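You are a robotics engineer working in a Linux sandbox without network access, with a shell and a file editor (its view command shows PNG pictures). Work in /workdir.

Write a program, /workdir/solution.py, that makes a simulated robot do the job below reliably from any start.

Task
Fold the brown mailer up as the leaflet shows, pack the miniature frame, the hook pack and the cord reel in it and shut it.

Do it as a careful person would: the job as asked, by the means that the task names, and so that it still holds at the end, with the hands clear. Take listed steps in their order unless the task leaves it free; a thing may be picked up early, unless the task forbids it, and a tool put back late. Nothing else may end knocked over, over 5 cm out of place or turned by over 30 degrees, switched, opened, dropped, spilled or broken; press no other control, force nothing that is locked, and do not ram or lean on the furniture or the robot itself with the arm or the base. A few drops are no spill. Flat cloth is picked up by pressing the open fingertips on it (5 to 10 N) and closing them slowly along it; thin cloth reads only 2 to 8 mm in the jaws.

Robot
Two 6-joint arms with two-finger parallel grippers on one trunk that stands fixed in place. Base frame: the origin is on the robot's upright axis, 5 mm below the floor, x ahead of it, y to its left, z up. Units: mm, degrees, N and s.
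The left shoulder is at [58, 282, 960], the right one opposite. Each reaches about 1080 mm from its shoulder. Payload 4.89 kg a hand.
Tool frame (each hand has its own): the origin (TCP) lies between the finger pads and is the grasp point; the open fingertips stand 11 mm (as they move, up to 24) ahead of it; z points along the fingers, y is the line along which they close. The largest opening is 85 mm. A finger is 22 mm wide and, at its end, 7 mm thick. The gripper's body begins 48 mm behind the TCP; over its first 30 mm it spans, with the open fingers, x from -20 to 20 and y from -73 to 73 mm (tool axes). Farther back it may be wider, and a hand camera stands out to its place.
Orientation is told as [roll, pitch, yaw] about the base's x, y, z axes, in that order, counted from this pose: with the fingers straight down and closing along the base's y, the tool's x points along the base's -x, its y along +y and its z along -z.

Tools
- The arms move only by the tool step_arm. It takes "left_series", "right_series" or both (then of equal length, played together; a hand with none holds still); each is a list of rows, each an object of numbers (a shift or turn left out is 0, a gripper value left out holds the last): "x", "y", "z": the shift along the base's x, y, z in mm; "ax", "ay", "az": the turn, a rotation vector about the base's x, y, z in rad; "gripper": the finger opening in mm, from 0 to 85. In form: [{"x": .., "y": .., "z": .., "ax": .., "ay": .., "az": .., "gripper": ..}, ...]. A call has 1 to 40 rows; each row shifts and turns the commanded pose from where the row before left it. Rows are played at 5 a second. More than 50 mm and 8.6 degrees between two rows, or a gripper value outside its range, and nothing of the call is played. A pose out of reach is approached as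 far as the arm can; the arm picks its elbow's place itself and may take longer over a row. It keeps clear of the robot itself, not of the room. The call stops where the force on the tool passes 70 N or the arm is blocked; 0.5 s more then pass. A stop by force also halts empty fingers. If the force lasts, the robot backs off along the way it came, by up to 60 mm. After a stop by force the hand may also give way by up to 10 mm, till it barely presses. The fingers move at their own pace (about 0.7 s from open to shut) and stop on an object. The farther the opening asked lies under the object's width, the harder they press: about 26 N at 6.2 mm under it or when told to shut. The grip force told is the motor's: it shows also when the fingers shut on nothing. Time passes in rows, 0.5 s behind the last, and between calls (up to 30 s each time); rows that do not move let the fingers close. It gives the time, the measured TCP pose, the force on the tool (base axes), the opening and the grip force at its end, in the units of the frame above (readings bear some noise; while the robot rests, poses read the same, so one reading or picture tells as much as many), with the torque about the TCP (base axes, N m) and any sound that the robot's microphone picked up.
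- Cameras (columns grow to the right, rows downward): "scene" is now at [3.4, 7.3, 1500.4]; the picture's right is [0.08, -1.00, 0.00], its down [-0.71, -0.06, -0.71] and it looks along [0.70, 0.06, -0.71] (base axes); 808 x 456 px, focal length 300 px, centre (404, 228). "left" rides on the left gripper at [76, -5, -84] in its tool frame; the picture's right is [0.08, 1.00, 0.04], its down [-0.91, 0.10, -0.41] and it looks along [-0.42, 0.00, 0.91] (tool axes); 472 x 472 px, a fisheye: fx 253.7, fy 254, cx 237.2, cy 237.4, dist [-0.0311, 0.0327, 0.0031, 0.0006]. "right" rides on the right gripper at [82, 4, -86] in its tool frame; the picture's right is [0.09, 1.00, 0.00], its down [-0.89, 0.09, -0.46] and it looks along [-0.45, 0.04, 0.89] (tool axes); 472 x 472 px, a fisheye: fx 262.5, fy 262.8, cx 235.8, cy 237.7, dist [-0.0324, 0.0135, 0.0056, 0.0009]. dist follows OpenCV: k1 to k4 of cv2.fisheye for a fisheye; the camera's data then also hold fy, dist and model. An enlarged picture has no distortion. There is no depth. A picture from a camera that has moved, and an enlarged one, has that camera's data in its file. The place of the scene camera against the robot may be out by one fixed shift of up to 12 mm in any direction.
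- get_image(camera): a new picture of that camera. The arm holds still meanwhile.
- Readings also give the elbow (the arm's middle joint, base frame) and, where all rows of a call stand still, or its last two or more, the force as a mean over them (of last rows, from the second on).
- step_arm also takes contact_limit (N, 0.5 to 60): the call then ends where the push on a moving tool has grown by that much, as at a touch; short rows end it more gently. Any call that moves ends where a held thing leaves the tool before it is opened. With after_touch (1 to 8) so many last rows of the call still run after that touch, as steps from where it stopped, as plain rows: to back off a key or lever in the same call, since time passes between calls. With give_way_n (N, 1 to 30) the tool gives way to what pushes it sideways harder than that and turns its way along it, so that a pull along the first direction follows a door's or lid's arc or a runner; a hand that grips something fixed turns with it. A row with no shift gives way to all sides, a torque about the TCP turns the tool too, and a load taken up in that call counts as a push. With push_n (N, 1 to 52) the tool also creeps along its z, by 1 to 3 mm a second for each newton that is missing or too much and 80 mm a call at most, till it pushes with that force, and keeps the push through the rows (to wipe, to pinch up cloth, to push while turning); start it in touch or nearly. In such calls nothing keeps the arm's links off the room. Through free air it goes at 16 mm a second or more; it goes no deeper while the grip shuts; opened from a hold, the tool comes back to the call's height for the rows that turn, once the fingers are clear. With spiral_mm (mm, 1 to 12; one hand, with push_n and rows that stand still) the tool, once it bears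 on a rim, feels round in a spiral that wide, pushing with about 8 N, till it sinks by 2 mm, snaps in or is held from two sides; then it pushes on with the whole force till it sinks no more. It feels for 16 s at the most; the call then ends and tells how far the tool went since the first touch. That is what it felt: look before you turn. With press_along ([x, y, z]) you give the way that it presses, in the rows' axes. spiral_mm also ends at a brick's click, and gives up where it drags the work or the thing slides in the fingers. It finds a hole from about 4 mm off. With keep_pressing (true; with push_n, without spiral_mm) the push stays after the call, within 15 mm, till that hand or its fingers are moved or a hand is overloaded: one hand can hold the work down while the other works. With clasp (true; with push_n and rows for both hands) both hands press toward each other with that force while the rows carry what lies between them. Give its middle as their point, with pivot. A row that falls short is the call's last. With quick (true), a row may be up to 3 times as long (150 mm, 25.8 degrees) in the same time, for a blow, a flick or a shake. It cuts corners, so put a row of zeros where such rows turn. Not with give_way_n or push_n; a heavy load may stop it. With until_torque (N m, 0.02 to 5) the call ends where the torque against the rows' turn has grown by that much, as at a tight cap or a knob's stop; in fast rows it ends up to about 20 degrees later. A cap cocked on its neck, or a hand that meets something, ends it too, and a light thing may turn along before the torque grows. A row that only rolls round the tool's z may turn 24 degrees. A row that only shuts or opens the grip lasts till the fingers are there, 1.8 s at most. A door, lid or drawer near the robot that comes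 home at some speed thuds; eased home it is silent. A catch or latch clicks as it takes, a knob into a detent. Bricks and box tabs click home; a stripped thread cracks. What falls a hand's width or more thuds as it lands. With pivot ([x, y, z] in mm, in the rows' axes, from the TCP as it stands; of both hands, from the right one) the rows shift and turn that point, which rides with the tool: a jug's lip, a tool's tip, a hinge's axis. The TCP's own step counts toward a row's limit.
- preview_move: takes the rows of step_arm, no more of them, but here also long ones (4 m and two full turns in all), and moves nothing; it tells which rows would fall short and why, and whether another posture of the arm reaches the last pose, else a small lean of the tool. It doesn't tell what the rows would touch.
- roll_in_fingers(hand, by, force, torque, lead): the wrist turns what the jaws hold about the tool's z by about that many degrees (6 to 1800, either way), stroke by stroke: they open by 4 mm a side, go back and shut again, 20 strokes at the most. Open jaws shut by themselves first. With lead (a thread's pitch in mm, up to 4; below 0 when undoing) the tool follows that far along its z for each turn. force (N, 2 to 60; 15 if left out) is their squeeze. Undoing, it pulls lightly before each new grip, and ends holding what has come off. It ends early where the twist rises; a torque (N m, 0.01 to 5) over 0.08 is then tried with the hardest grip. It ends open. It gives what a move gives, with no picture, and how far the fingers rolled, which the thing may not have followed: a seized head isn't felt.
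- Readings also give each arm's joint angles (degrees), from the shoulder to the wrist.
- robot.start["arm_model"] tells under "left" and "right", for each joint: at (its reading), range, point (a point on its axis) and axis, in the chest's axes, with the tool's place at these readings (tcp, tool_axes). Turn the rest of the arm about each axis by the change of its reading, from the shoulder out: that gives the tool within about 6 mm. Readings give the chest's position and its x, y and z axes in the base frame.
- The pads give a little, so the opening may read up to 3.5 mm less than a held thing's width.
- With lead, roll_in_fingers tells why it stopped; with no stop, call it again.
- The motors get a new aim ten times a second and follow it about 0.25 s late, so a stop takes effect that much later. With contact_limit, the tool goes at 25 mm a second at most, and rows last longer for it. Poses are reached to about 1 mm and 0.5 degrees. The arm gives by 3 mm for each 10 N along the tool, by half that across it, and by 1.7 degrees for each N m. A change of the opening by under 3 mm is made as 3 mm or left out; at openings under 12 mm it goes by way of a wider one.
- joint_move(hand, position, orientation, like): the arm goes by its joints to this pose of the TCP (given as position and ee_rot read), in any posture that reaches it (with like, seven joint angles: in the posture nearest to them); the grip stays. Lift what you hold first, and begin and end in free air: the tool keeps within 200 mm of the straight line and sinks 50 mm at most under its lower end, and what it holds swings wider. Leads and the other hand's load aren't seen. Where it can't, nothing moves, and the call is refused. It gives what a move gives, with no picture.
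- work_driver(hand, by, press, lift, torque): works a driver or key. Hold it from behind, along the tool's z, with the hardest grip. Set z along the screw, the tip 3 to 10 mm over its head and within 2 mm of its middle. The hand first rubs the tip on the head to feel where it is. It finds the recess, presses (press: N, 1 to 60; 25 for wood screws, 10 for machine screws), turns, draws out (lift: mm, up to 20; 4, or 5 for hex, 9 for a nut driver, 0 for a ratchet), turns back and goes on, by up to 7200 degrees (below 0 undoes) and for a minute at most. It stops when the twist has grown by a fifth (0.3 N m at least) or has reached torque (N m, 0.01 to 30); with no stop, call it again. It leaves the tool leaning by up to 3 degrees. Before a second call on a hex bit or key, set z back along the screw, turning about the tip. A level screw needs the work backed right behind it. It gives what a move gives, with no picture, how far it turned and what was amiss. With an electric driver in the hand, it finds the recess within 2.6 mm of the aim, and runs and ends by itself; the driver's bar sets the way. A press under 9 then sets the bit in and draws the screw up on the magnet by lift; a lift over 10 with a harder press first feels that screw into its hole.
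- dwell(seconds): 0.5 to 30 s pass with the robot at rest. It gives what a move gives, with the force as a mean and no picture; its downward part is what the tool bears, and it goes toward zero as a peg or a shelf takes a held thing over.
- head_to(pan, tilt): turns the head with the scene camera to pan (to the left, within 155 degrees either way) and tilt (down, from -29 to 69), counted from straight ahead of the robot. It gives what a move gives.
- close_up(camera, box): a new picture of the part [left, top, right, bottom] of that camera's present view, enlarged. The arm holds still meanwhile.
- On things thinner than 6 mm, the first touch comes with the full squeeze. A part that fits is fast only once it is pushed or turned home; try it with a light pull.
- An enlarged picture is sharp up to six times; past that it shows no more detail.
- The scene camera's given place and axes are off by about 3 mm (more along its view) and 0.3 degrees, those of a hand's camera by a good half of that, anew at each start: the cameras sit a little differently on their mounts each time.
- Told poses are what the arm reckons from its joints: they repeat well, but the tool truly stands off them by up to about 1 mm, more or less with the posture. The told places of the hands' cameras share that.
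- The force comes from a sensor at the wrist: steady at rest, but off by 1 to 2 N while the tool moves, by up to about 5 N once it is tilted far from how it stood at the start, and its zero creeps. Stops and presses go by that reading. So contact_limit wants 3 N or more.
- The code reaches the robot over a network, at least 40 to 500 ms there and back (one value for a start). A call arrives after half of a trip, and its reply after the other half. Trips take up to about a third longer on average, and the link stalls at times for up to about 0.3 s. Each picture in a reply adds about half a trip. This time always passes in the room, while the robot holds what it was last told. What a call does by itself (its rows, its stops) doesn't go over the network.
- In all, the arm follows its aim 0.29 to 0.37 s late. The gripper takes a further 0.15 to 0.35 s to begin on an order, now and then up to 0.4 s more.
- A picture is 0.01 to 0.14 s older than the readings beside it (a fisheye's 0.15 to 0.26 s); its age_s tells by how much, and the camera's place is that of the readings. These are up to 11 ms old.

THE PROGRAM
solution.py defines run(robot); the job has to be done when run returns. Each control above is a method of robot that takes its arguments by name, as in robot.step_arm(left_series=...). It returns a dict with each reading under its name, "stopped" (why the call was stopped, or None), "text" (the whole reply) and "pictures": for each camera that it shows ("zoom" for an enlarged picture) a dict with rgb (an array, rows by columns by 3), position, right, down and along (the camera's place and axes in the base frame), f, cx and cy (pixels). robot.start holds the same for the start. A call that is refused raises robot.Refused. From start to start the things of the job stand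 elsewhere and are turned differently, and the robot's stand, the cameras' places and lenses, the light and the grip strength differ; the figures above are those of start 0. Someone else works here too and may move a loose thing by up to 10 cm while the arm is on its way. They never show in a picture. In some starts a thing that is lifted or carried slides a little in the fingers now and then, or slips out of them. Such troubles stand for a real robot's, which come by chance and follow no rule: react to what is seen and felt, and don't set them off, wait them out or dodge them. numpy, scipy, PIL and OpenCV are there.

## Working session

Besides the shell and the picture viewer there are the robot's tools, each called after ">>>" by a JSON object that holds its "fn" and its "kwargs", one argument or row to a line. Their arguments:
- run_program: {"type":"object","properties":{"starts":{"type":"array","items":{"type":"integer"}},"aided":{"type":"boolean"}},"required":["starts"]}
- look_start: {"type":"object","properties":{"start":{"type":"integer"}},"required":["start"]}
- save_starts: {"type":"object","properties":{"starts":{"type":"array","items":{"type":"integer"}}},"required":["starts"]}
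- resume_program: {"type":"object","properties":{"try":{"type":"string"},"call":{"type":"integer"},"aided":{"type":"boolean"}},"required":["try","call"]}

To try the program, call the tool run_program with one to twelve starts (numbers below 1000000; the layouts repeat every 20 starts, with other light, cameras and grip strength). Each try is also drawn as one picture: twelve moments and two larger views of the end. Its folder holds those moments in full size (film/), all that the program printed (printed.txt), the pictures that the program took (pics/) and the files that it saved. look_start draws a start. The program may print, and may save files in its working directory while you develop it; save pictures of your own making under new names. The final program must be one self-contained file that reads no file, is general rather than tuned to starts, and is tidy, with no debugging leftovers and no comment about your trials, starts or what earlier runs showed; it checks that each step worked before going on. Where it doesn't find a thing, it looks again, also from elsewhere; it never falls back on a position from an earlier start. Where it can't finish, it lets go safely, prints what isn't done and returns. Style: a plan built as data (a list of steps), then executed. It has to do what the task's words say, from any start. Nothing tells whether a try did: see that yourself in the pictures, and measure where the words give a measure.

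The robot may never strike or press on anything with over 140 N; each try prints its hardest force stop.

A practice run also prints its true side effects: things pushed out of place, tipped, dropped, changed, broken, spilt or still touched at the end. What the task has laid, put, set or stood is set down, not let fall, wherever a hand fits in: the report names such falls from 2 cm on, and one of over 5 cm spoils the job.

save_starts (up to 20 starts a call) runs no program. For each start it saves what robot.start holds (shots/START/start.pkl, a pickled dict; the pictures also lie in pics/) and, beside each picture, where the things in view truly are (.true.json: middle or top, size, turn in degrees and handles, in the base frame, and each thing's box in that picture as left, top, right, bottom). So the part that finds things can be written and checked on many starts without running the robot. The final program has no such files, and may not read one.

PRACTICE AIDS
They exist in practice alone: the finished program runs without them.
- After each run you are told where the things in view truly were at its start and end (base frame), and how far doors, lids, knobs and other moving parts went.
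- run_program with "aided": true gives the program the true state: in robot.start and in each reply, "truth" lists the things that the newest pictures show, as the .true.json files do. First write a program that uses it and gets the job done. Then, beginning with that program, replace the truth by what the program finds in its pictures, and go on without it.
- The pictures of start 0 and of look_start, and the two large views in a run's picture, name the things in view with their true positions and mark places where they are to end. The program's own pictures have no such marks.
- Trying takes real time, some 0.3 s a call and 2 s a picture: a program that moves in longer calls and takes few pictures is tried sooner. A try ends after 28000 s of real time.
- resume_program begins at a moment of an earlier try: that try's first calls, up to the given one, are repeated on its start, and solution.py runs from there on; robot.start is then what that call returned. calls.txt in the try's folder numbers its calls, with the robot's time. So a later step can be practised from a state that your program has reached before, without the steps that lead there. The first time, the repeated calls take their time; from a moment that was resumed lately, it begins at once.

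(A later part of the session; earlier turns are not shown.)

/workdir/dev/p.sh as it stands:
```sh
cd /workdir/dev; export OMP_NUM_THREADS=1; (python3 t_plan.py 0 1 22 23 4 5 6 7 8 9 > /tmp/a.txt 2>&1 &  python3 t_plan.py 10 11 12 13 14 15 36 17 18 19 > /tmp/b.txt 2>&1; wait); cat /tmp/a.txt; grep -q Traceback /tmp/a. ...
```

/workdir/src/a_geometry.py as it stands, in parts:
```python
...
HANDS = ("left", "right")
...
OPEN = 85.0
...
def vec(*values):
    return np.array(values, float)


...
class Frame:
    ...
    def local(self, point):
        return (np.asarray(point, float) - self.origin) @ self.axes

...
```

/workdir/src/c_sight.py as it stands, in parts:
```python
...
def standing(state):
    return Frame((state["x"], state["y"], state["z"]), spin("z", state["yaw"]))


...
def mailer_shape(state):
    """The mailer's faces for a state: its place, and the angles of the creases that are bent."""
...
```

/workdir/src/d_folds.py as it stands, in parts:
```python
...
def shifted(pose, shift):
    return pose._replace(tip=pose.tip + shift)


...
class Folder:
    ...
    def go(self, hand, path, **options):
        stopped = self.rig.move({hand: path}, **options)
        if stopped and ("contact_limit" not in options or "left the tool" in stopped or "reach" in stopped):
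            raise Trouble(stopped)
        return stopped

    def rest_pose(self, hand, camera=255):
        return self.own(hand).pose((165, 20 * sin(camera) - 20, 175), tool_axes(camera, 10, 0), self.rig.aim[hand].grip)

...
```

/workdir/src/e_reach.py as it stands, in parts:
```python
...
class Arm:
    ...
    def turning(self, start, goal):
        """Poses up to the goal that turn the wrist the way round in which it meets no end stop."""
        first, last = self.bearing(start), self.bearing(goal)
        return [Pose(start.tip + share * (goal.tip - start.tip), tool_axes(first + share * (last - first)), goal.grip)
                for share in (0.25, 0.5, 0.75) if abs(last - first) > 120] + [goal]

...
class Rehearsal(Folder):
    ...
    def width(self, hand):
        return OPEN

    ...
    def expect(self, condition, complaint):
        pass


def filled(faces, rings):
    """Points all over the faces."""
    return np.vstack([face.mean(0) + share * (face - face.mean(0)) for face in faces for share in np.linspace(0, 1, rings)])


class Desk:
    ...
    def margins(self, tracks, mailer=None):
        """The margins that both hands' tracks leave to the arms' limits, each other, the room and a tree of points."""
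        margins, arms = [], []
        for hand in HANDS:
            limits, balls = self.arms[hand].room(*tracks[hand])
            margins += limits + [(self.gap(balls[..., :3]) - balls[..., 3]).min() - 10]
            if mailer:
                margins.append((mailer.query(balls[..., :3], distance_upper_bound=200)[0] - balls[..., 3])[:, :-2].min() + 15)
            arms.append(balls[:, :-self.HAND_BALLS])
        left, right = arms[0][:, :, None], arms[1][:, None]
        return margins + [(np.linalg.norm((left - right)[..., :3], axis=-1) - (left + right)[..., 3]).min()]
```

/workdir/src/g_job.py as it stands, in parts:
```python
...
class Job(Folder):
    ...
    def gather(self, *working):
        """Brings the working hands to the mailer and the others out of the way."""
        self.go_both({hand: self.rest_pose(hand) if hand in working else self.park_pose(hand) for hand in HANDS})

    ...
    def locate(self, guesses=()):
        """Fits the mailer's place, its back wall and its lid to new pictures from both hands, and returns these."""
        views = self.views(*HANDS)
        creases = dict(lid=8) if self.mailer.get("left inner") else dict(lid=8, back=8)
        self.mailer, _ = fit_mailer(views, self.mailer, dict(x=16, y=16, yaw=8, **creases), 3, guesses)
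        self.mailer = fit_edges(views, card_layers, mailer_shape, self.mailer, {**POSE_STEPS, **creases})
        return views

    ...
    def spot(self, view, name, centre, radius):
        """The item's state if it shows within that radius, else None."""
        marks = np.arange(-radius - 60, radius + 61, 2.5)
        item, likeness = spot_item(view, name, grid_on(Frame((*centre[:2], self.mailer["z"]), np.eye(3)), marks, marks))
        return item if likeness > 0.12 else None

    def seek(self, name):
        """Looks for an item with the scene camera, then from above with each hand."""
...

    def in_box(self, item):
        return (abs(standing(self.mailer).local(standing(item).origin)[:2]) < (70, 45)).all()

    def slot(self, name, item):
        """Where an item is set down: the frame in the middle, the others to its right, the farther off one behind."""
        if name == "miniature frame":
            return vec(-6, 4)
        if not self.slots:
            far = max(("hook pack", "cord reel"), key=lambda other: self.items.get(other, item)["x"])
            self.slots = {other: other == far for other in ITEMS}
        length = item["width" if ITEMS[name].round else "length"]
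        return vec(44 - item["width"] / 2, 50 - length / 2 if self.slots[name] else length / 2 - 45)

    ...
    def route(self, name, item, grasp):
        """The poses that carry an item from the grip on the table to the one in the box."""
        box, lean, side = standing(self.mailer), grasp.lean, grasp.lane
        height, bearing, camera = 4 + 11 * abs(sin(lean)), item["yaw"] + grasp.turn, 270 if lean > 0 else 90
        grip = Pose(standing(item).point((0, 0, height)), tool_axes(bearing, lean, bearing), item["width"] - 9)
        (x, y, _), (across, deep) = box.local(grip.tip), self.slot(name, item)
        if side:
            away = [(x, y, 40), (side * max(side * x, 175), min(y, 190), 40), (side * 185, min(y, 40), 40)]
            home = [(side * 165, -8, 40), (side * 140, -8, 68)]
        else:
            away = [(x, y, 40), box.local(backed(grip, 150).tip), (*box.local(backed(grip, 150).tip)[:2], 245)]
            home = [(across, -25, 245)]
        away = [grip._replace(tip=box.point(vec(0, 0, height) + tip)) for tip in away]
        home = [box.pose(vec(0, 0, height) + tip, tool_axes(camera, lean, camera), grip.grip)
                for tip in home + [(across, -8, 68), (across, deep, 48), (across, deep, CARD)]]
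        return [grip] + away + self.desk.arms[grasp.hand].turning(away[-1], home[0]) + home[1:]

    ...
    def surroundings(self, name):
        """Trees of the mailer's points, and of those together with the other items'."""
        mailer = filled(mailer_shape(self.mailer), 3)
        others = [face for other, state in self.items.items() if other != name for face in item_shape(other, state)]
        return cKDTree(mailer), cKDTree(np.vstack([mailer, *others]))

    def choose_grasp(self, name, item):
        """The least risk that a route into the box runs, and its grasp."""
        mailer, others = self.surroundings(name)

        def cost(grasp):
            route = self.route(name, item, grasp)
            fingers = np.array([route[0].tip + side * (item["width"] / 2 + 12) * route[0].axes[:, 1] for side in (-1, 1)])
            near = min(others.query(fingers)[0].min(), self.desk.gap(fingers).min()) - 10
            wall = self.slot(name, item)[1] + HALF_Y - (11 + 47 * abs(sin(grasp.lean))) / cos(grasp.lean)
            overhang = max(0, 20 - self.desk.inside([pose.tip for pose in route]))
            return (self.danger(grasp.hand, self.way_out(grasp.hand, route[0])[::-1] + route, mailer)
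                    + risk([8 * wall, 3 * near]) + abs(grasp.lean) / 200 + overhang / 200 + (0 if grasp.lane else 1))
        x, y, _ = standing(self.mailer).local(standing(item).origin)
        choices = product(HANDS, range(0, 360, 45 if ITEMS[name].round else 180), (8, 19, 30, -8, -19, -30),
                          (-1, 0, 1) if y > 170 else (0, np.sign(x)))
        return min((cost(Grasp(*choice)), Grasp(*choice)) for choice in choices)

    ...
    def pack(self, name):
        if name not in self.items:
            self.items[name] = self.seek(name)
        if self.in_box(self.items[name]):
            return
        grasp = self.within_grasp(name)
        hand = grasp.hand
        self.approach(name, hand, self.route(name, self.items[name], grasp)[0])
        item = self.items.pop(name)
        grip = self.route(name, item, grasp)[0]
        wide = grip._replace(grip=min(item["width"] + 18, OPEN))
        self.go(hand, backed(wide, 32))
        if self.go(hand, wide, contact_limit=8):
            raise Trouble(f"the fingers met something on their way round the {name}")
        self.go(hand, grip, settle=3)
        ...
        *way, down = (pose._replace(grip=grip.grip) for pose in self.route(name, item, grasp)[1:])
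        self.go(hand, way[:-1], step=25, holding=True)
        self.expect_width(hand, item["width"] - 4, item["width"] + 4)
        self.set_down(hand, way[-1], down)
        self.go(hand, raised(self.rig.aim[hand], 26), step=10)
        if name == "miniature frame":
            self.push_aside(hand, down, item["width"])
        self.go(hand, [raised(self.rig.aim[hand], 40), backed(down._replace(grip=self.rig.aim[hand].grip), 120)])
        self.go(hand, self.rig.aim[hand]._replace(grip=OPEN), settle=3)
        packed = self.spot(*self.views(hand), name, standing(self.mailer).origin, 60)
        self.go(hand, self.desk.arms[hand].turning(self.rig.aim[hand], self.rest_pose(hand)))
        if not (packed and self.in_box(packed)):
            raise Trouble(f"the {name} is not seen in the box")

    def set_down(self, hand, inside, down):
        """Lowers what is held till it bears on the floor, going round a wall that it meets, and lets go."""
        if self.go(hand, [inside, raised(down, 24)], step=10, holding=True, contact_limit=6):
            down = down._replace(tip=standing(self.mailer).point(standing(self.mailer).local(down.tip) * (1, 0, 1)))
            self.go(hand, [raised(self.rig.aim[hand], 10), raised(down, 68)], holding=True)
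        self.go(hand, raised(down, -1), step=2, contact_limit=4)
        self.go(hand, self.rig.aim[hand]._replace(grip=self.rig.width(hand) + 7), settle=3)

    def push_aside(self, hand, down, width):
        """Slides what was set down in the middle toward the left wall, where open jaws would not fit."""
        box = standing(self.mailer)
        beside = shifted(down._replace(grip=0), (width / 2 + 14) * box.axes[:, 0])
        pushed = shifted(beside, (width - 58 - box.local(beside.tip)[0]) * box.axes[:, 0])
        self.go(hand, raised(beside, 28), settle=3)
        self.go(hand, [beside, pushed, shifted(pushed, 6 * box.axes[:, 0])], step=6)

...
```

View /workdir/dev/m.png

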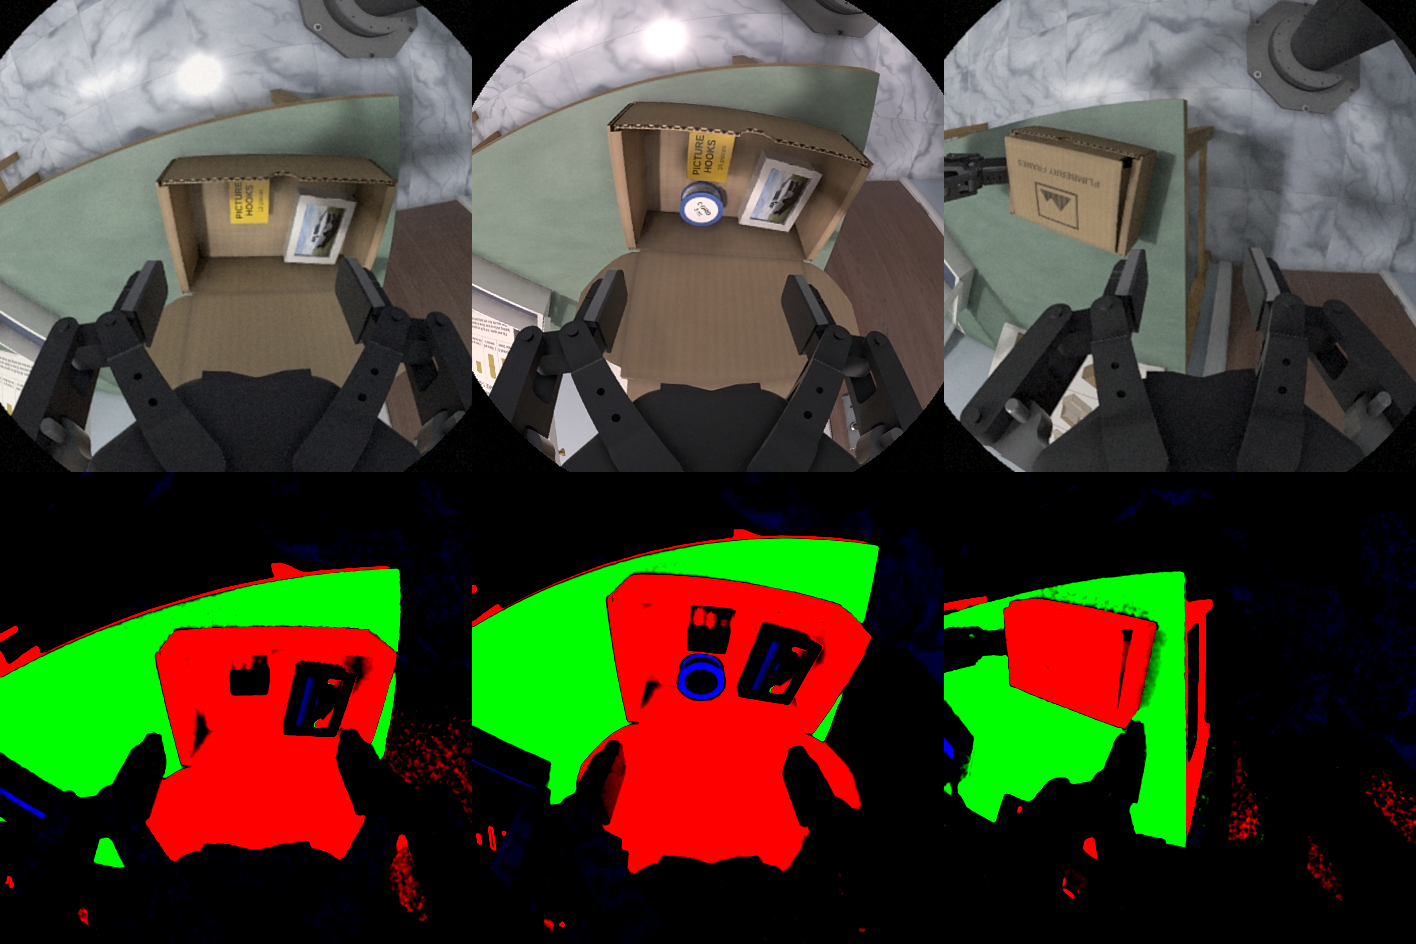

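```bash
cd /workdir && python3 - <<'E'
p='src/e_reach.py'; s=open(p).read()
s=s.replace('''                margins.append((mailer.query(balls[..., :3], distance_upper_bound=200)[0] - balls[..., 3])[:, :-2].min() + 15)
''','''                gaps = mailer.query(balls[..., :3], distance_upper_bound=200)[0] - balls[..., 3]
                margins.append(2.5 * gaps.min())
''')
open(p,'w').write(s)
p='src/g_job.py'; s=open(p).read()
s=s.replace('''        """Trees of the mailer's points, and of those together with the other items'."""''','''        """Trees of the open lid's points, and of the whole mailer's together with the other items'."""''')
s=s.replace("filled(mailer_shape(self.mailer), 3)","filled(mailer_shape(self.mailer), 5)")
s=s.replace("return cKDTree(mailer), cKDTree",'return cKDTree(mailer[mailer[:, 2] > self.mailer["z"] + 75]), cKDTree')
s=s.replace('vec(44 - item["width"] / 2,','vec(45.5 - item["width"] / 2,').replace("(width - 58 -","(width - 56.5 -")
s=s.replace("(side * max(side * x, 175), min(y, 190), 40), (side * 185, min(y, 40), 40)]","(side * max(side * x, 190), min(y, 210), 40), (side * 210, min(y, 0), 40)]")
s=s.replace("home = [(side * 165, -8, 40), (side * 140, -8, 68)]","home = [(side * 175, -15, 40), (side * 140, -10, 68)]")
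s=s.replace("(8, 19, 30, -8, -19, -30)","(8, 15, 22, 30, -12, -22, -32)")
s=s.replace('''        if name not in self.items:
            self.items[name] = self.seek(name)
        if self.in_box(self.items[name]):
            return
''','''        if name not in self.items:
            self.gather(*HANDS)
            if self.packed(name):
                return
            self.items[name] = self.seek(name)
''')
a=s.index("        self.go(hand, self.rig.aim[hand]._replace(grip=OPEN), settle=3)\n        packed"); b=s.index("    def set_down")
s=s[:a]+'''        self.go(hand, self.desk.arms[hand].turning(self.rig.aim[hand], self.rest_pose(hand)))
        self.expect(self.packed(name), f"the {name} is not seen in the box")

'''+s[b:]
a=s.index("    def in_box"); b=s.index("    def slot")
s=s[:a]+'''    def packed(self, name):
        """Whether new pictures show the item in the box."""
        seen = [self.spot(view, name, standing(self.mailer).origin, 70) for view in self.locate()]
        return any((abs(standing(self.mailer).local(standing(item).origin)[:2]) < (70, 45)).all() for item in seen if item)

'''+s[b:]
s=s.replace('''        self.go(hand, self.rig.aim[hand]._replace(grip=self.rig.width(hand) + 7), settle=3)''','''        free = self.rig.aim[hand]._replace(grip=self.rig.width(hand) + 7)
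        self.go(hand, shifted(free, 1.5 * standing(self.mailer).axes[:, 0]), settle=3)''')
open(p,'w').write(s)
E
K=4 bash dev/p.sh | sed -E 's/ \([0-9]+s\)//g'
```

```text
0 6 l8L 0.2 | l-32L 15.0 >1.0 l30O 1.7 >0.4 r8R 0.5 | l15L 0.6
1 4 l8L 0.1 | r15R 0.5 | r22R 0.4
22 3 l8L 0.3 | r30R 39.4 >3.1 r-32R 5.2 >0.5 l8L 0.6 | r8R 0.1
23 5 l30L 1.0 >0.8 l15L 0.7 | r-22O 8.6 >1.0 r22O 1.7 >0.7 l15O 1.2 l.box 2 | r22L 1.8 >1.1 r22R 1.1 >0.5 l8L 0.7 l.box 2
4 6 l8L 0.1 | l-32L 1.4 >0.7 l22L 0.8 l.box -2 | l22L 1.0 >0.3 l15L 0.1
5 7 l8L 0.6 | l8L 0.6 | r22L 1.5 >0.5 r15R 0.2
6 6 r8L 0.1 | r22R 0.4 | r8R 0.3
7 5 l8L 0.1 | l-22L 3.0 >0.5 r15R 0.6 | r8R 0.6
8 6 r22O 1.3 >0.3 l15L 0.2 | r8R 0.1 | r15R 0.2
9 6 l8L 0.1 | r8R 0.3 | r22L 1.3 >0.8 r15R 0.4
10 5 l8R 0.2 | r15R 0.3 | r-12R 0.2
11 4 l8R 1.2 >0.3 l8R 0.5 | l8L 0.1 | l15L 0.6
12 6 l8L 0.1 | l15L 0.6 | l22L 4.3 >1.8 l8L 0.7 l.box -1
13 6 l8L 1.1 >1.3 l.j6 9 | r15R 0.5 | r-12R 0.1
14 5 l-22L 0.5 | r30L 0.7 | r8R 0.2
15 6 l8L 0.1 | r8R 0.1 | r22R 0.2
36 6 r8R 0.6 | r-32R 0.4 | r8R 0.1
17 5 l8L 0.1 | r15R 1.4 >0.3 r15R 0.5 | r8R 0.4
18 3 r8R 0.1 | r8R 0.3 | r8R 0.1
19 5 l8L 0.1 | r8R 0.2 | r15R 0.3
```

```bash
cd /workdir && wc -l src/*.py && cat dev/b.sh && cat dev/xlib.py
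```

```text
   73 src/a_geometry.py
   73 src/b_rig.py
  363 src/c_sight.py
  367 src/d_folds.py
  152 src/e_reach.py
   86 src/f_plan.py
  339 src/g_job.py
 1453 total
#!/bin/bash
# b.sh [truth-threshold] [stop-goal] [resume job.pkl] [tries]
cd /workdir; cat src/[a-g]_*.py dev/xlib.py > solution.py
python3 - "$@" >> solution.py <<'P'
import sys,zlib,pickle,numpy as np
a=sys.argv[1:]+['']*4
print('USE_TRUTH=',a[0] or 0); print('STOP=',repr(a[1])); print('TRIES=',a[3] or 1)
if a[2]: d=pickle.load(open(a[2],'rb')); print('RESUME=',repr(zlib.compress(pickle.dumps(d))))
else: print('RESUME=None')
P

import pickle,inspect,time
LOG=open('log.txt','w')
def log(*a):
    print(*a,file=LOG); LOG.flush()
SHORT={'front wall':'F','back wall':'B','lid':'lid','tuck flap':'tuck','left front ear':'eLF','right front ear':'eRF','left back ear':'eLB','right back ear':'eRB','left outer wall':'oL','right outer wall':'oR','left wall top':'tL','right wall top':'tR','left inner wall':'iL','right inner wall':'iR','left lid wing':'wL','right lid wing':'wR'}
MINE={k:k.replace(' wall','').replace(' flap','').replace('lid wing','wing') for k in SHORT}
class X(Rig):
    def __init__(s,robot):
        Rig.__init__(s,robot); s.shown={}
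        for h in HANDS:
            if s.state[h+'_finger_force']>5 or s.aim[h].grip<1.5: s.aim[h]=s.pose(h,0.)
        s.truth={t['name']:t for t in robot.start.get('truth') or []}; s.F=Frame((0,0,0),np.eye(3))
        if s.truth: s.true_frame()
    def true_frame(s):
        m=s.truth['brown mailer']; o=np.array(m['centre'],float); o[2]=getattr(s,'z',None) or m['foot_top_z'][0]; s.z=o[2]; s.F=Frame(o,spin('z',m['yaw'])); return s.F
    def true_state(s):
        F=s.true_frame(); return dict(place_of(F),z=s.z,**{v:s.truth['brown mailer '+k]['now'] for k,v in MINE.items() if 'brown mailer '+k in s.truth})
    def call(s,control,**a):
        r=Rig.call(s,control,**a)
        t={t['name']:t for t in r.get('truth') or []}; s.truth.update(t)
        ang=''
        for k,v in SHORT.items():
            q=t.get('brown mailer '+k)
            if q and abs(q['now']-s.shown.get(v,0))>1.9: s.shown[v]=q['now']; ang+=f" {v}={q['now']:.0f}"
        f=lambda v:' '.join(f'{a:.0f}' for a in v); ms=''
        for k in('brown mailer',*ITEMS,'mailer leaflet'):
            m=t.get(k)
            if m and 'yaw' in m:
                now=np.r_[m['centre'],m['yaw']*1.1,m.get('tilt',0)*.8]
                if k in s.shown and abs(now-s.shown[k]).max()>1.5: s.shown[k]=now; ms+=f" {k.split()[-1]}({f(s.F.local(m['centre']))} y{m['yaw']-place_of(s.F)['yaw']:.0f} t{m.get('tilt')})"
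                s.shown.setdefault(k,now)
        extra=[l[:150] for l in r['text'].split('\n') if not l.startswith(('left_','right_','time_s','chest','head pan','left joints','right joints','taken')) and 'times; it' not in l and 'so far' not in l]
        hs=''.join(f" {h[0].upper()}({f(s.F.local(s.pose(h).tip))}|{f(s.force(h)@s.F.axes)}|{s.width(h):.0f})" for h in HANDS if h+'_series' in a)
        tag=next(fr.function for fr in inspect.stack(0)[1:] if fr.function not in('move','go','press'))
        if control=='step_arm' or ang or ms: log(f"[{s.robot._n-1}] {tag}{hs}{ang}{ms} {extra or ''}".replace('-0 ','0 ').replace('-0|','0|'))
        return r
_evidence=evidence
def evidence(*a):
    e=_evidence(*a); log(f'  # ev {e:.2f}'); return e
_Desk=Desk
class Desk(_Desk):
    def __init__(s,start,corner,obstacles): _Desk.__init__(s,start,corner,obstacles); s.obstacles=obstacles
class XJob(Job):
    def seen_by(s,camera,picture):
        v=Job.seen_by(s,camera,picture); s.keep(v,camera); return v
    def keep(s,v,camera):
        p=dict(v.picture); p['rgb']=cv2.imencode('.png',v.rgb)[1]
        pickle.dump(dict(picture=p,error=s.errors[camera],tint=s.tints.get(camera,s.tints.get('scene')),truth=s.rig.truth,mailer=dict(s.mailer),goal=getattr(s,'goal',''),why=[fr.function for fr in inspect.stack(0)[2:8]],poses={h:tuple(s.rig.pose(h)) for h in HANDS}),open(f'v{s.rig.robot._n-1:03d}_{camera}.pkl','wb'))
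    def report(s,tag,creases=()):
        if not s.rig.truth: s.rig.F=standing(s.mailer); log('  #',tag,{k:round(s.mailer[k],1) for k in('x','y','yaw',*creases)}); return
        t=s.rig.true_state(); e=standing(t).local(standing(s.mailer).origin)
        log('  #',tag,'err',e.round(1),round(s.mailer['yaw']-t['yaw'],1),' '.join(f"{c} {s.mailer.get(c,0):.0f}/{t.get(c,999):.0f}" for c in creases))
        if USE_TRUTH and (abs(e[:2]).max()>USE_TRUTH or any(abs(s.mailer.get(c,0)-t.get(c,s.mailer.get(c,0)))>6 for c in creases)):
            log('  # corrected'); s.mailer.update({k:t[k] for k in(*creases,*(('x','y','yaw') if abs(e[:2]).max()>USE_TRUTH else ())) if k in t})
    def locate(s,*a):
        v=Job.locate(s,*a); s.report('locate',('back','lid')); return v
    def survey(s):
        Job.survey(s); s.report('survey')
    def spot(s,view,name,centre,radius):
        it=Job.spot(s,view,name,centre,radius); t=s.rig.truth.get(name)
        log('  # spot',name,it and t and (standing(it).origin-t['centre'])[:2].round(),it and (round(it['x']),round(it['y']))); return it
    def choose_grasp(s,name,item):
        g=Job.choose_grasp(s,name,item)
        if inspect.stack(0)[1].function!='choose_draw': log('  # grasp',round(g[0],1),*g[1])
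        return g
    def choose_draw(s,name,item):
        g=Job.choose_draw(s,name,item); log('  # draw',round(g[0],1),g[1]); return g
    def approach(s,name,*a):
        g=Job.approach(s,name,*a); it=s.items[name]; t=s.rig.truth.get(name)
        if t: log('  # fit',name,standing(it).local(t['centre'])[:2].round(1),round((it['yaw']-t['yaw']+90)%180-90),it['length'],it['width'],t['size'])
        return g
    def carry_out(s,step):
        s.goal=step.goal; n=s.rig.robot._n-1; log('==',step.goal,step.hand,'call',n,'t',round(s.rig.state['time_s']))
        pickle.dump(dict(mailer=s.mailer,items=s.items,slots=s.slots,tints=s.tints,held=s.held and tuple(s.held),aim={h:tuple(p) for h,p in s.rig.aim.items()},z=getattr(s.rig,'z',None),errors=s.errors,obstacles=[np.float32(f) for f in s.desk.obstacles],corner=(s.desk.corner.origin,s.desk.corner.axes),
            plan=[(*q[:1],q.hold and tuple(q.hold),*q[2:]) for q in s.plan[s.plan.index(step):]],start={k:s.rig.robot.start[k] for k in('arm_model','chest position')},truth=s.rig.truth),open(f'job{n:03d}.pkl','wb'))
        return not(STOP and STOP in step.goal) and Job.carry_out(s,step)
def run(robot):
    t0=time.time()
    if RESUME:
        d=pickle.loads(__import__('zlib').decompress(RESUME)); robot.start.update(robot.dwell(seconds=0.5)); robot.start.update(d['start'])
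        x=X(robot); x.z=d['z']; x.truth={**d['truth'],**x.truth} if x.truth else {}; j=XJob(x); j.mailer,j.items,j.slots,j.tints=d['mailer'],d['items'],d['slots'],d['tints']; j.held=d['held'] and Hold(*d['held']); x.aim={h:Pose(*p) for h,p in d['aim'].items()}
        x.F=standing(j.mailer); x.z=x.z or j.mailer['z']; x.truth and x.true_frame()
        j.desk=Desk(robot.start,Frame(*d['corner']),d['obstacles']); j.errors=d['errors']
        j.plan=fresh([Step(q[0],q[1] and Hold(*q[1]),*q[2:]) for q in d['plan']])
    else:
        j=XJob(X(robot)); j.survey(); t1=time.time(); j.plan=make_plan(j.desk,j.mailer,j.items)
        log('plan',round(time.time()-t1),[(q.hand,j.desk.corner.local(standing({**q.hold.place,'z':0}).origin)[:2].round().tolist(),round(q.hold.place['yaw'])) for q in j.plan[1:4]],j.plan[-1].hand)
    for step in j.plan:
        if not j.carry_out(step): print('FAILED',step.goal); break
    log('real',round(time.time()-t0))
    if j.rig.truth:
        t=j.rig.true_state(); log('END',{SHORT[k]:round(t[v]) for k,v in MINE.items() if v in t},[(standing(t).local(j.rig.truth[k]['centre']).round().tolist(),j.rig.truth[k].get('tilt')) for k in ITEMS])
def fresh(plan):
    P=back_steps('left',None)+front_steps('left',None)+tray_steps('left',None)+packing_steps()+lid_steps('left'); P={q.goal:q for q in P}
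    return [P[q.goal]._replace(hold=q.hold,hand=q.hand) for q in plan]
```

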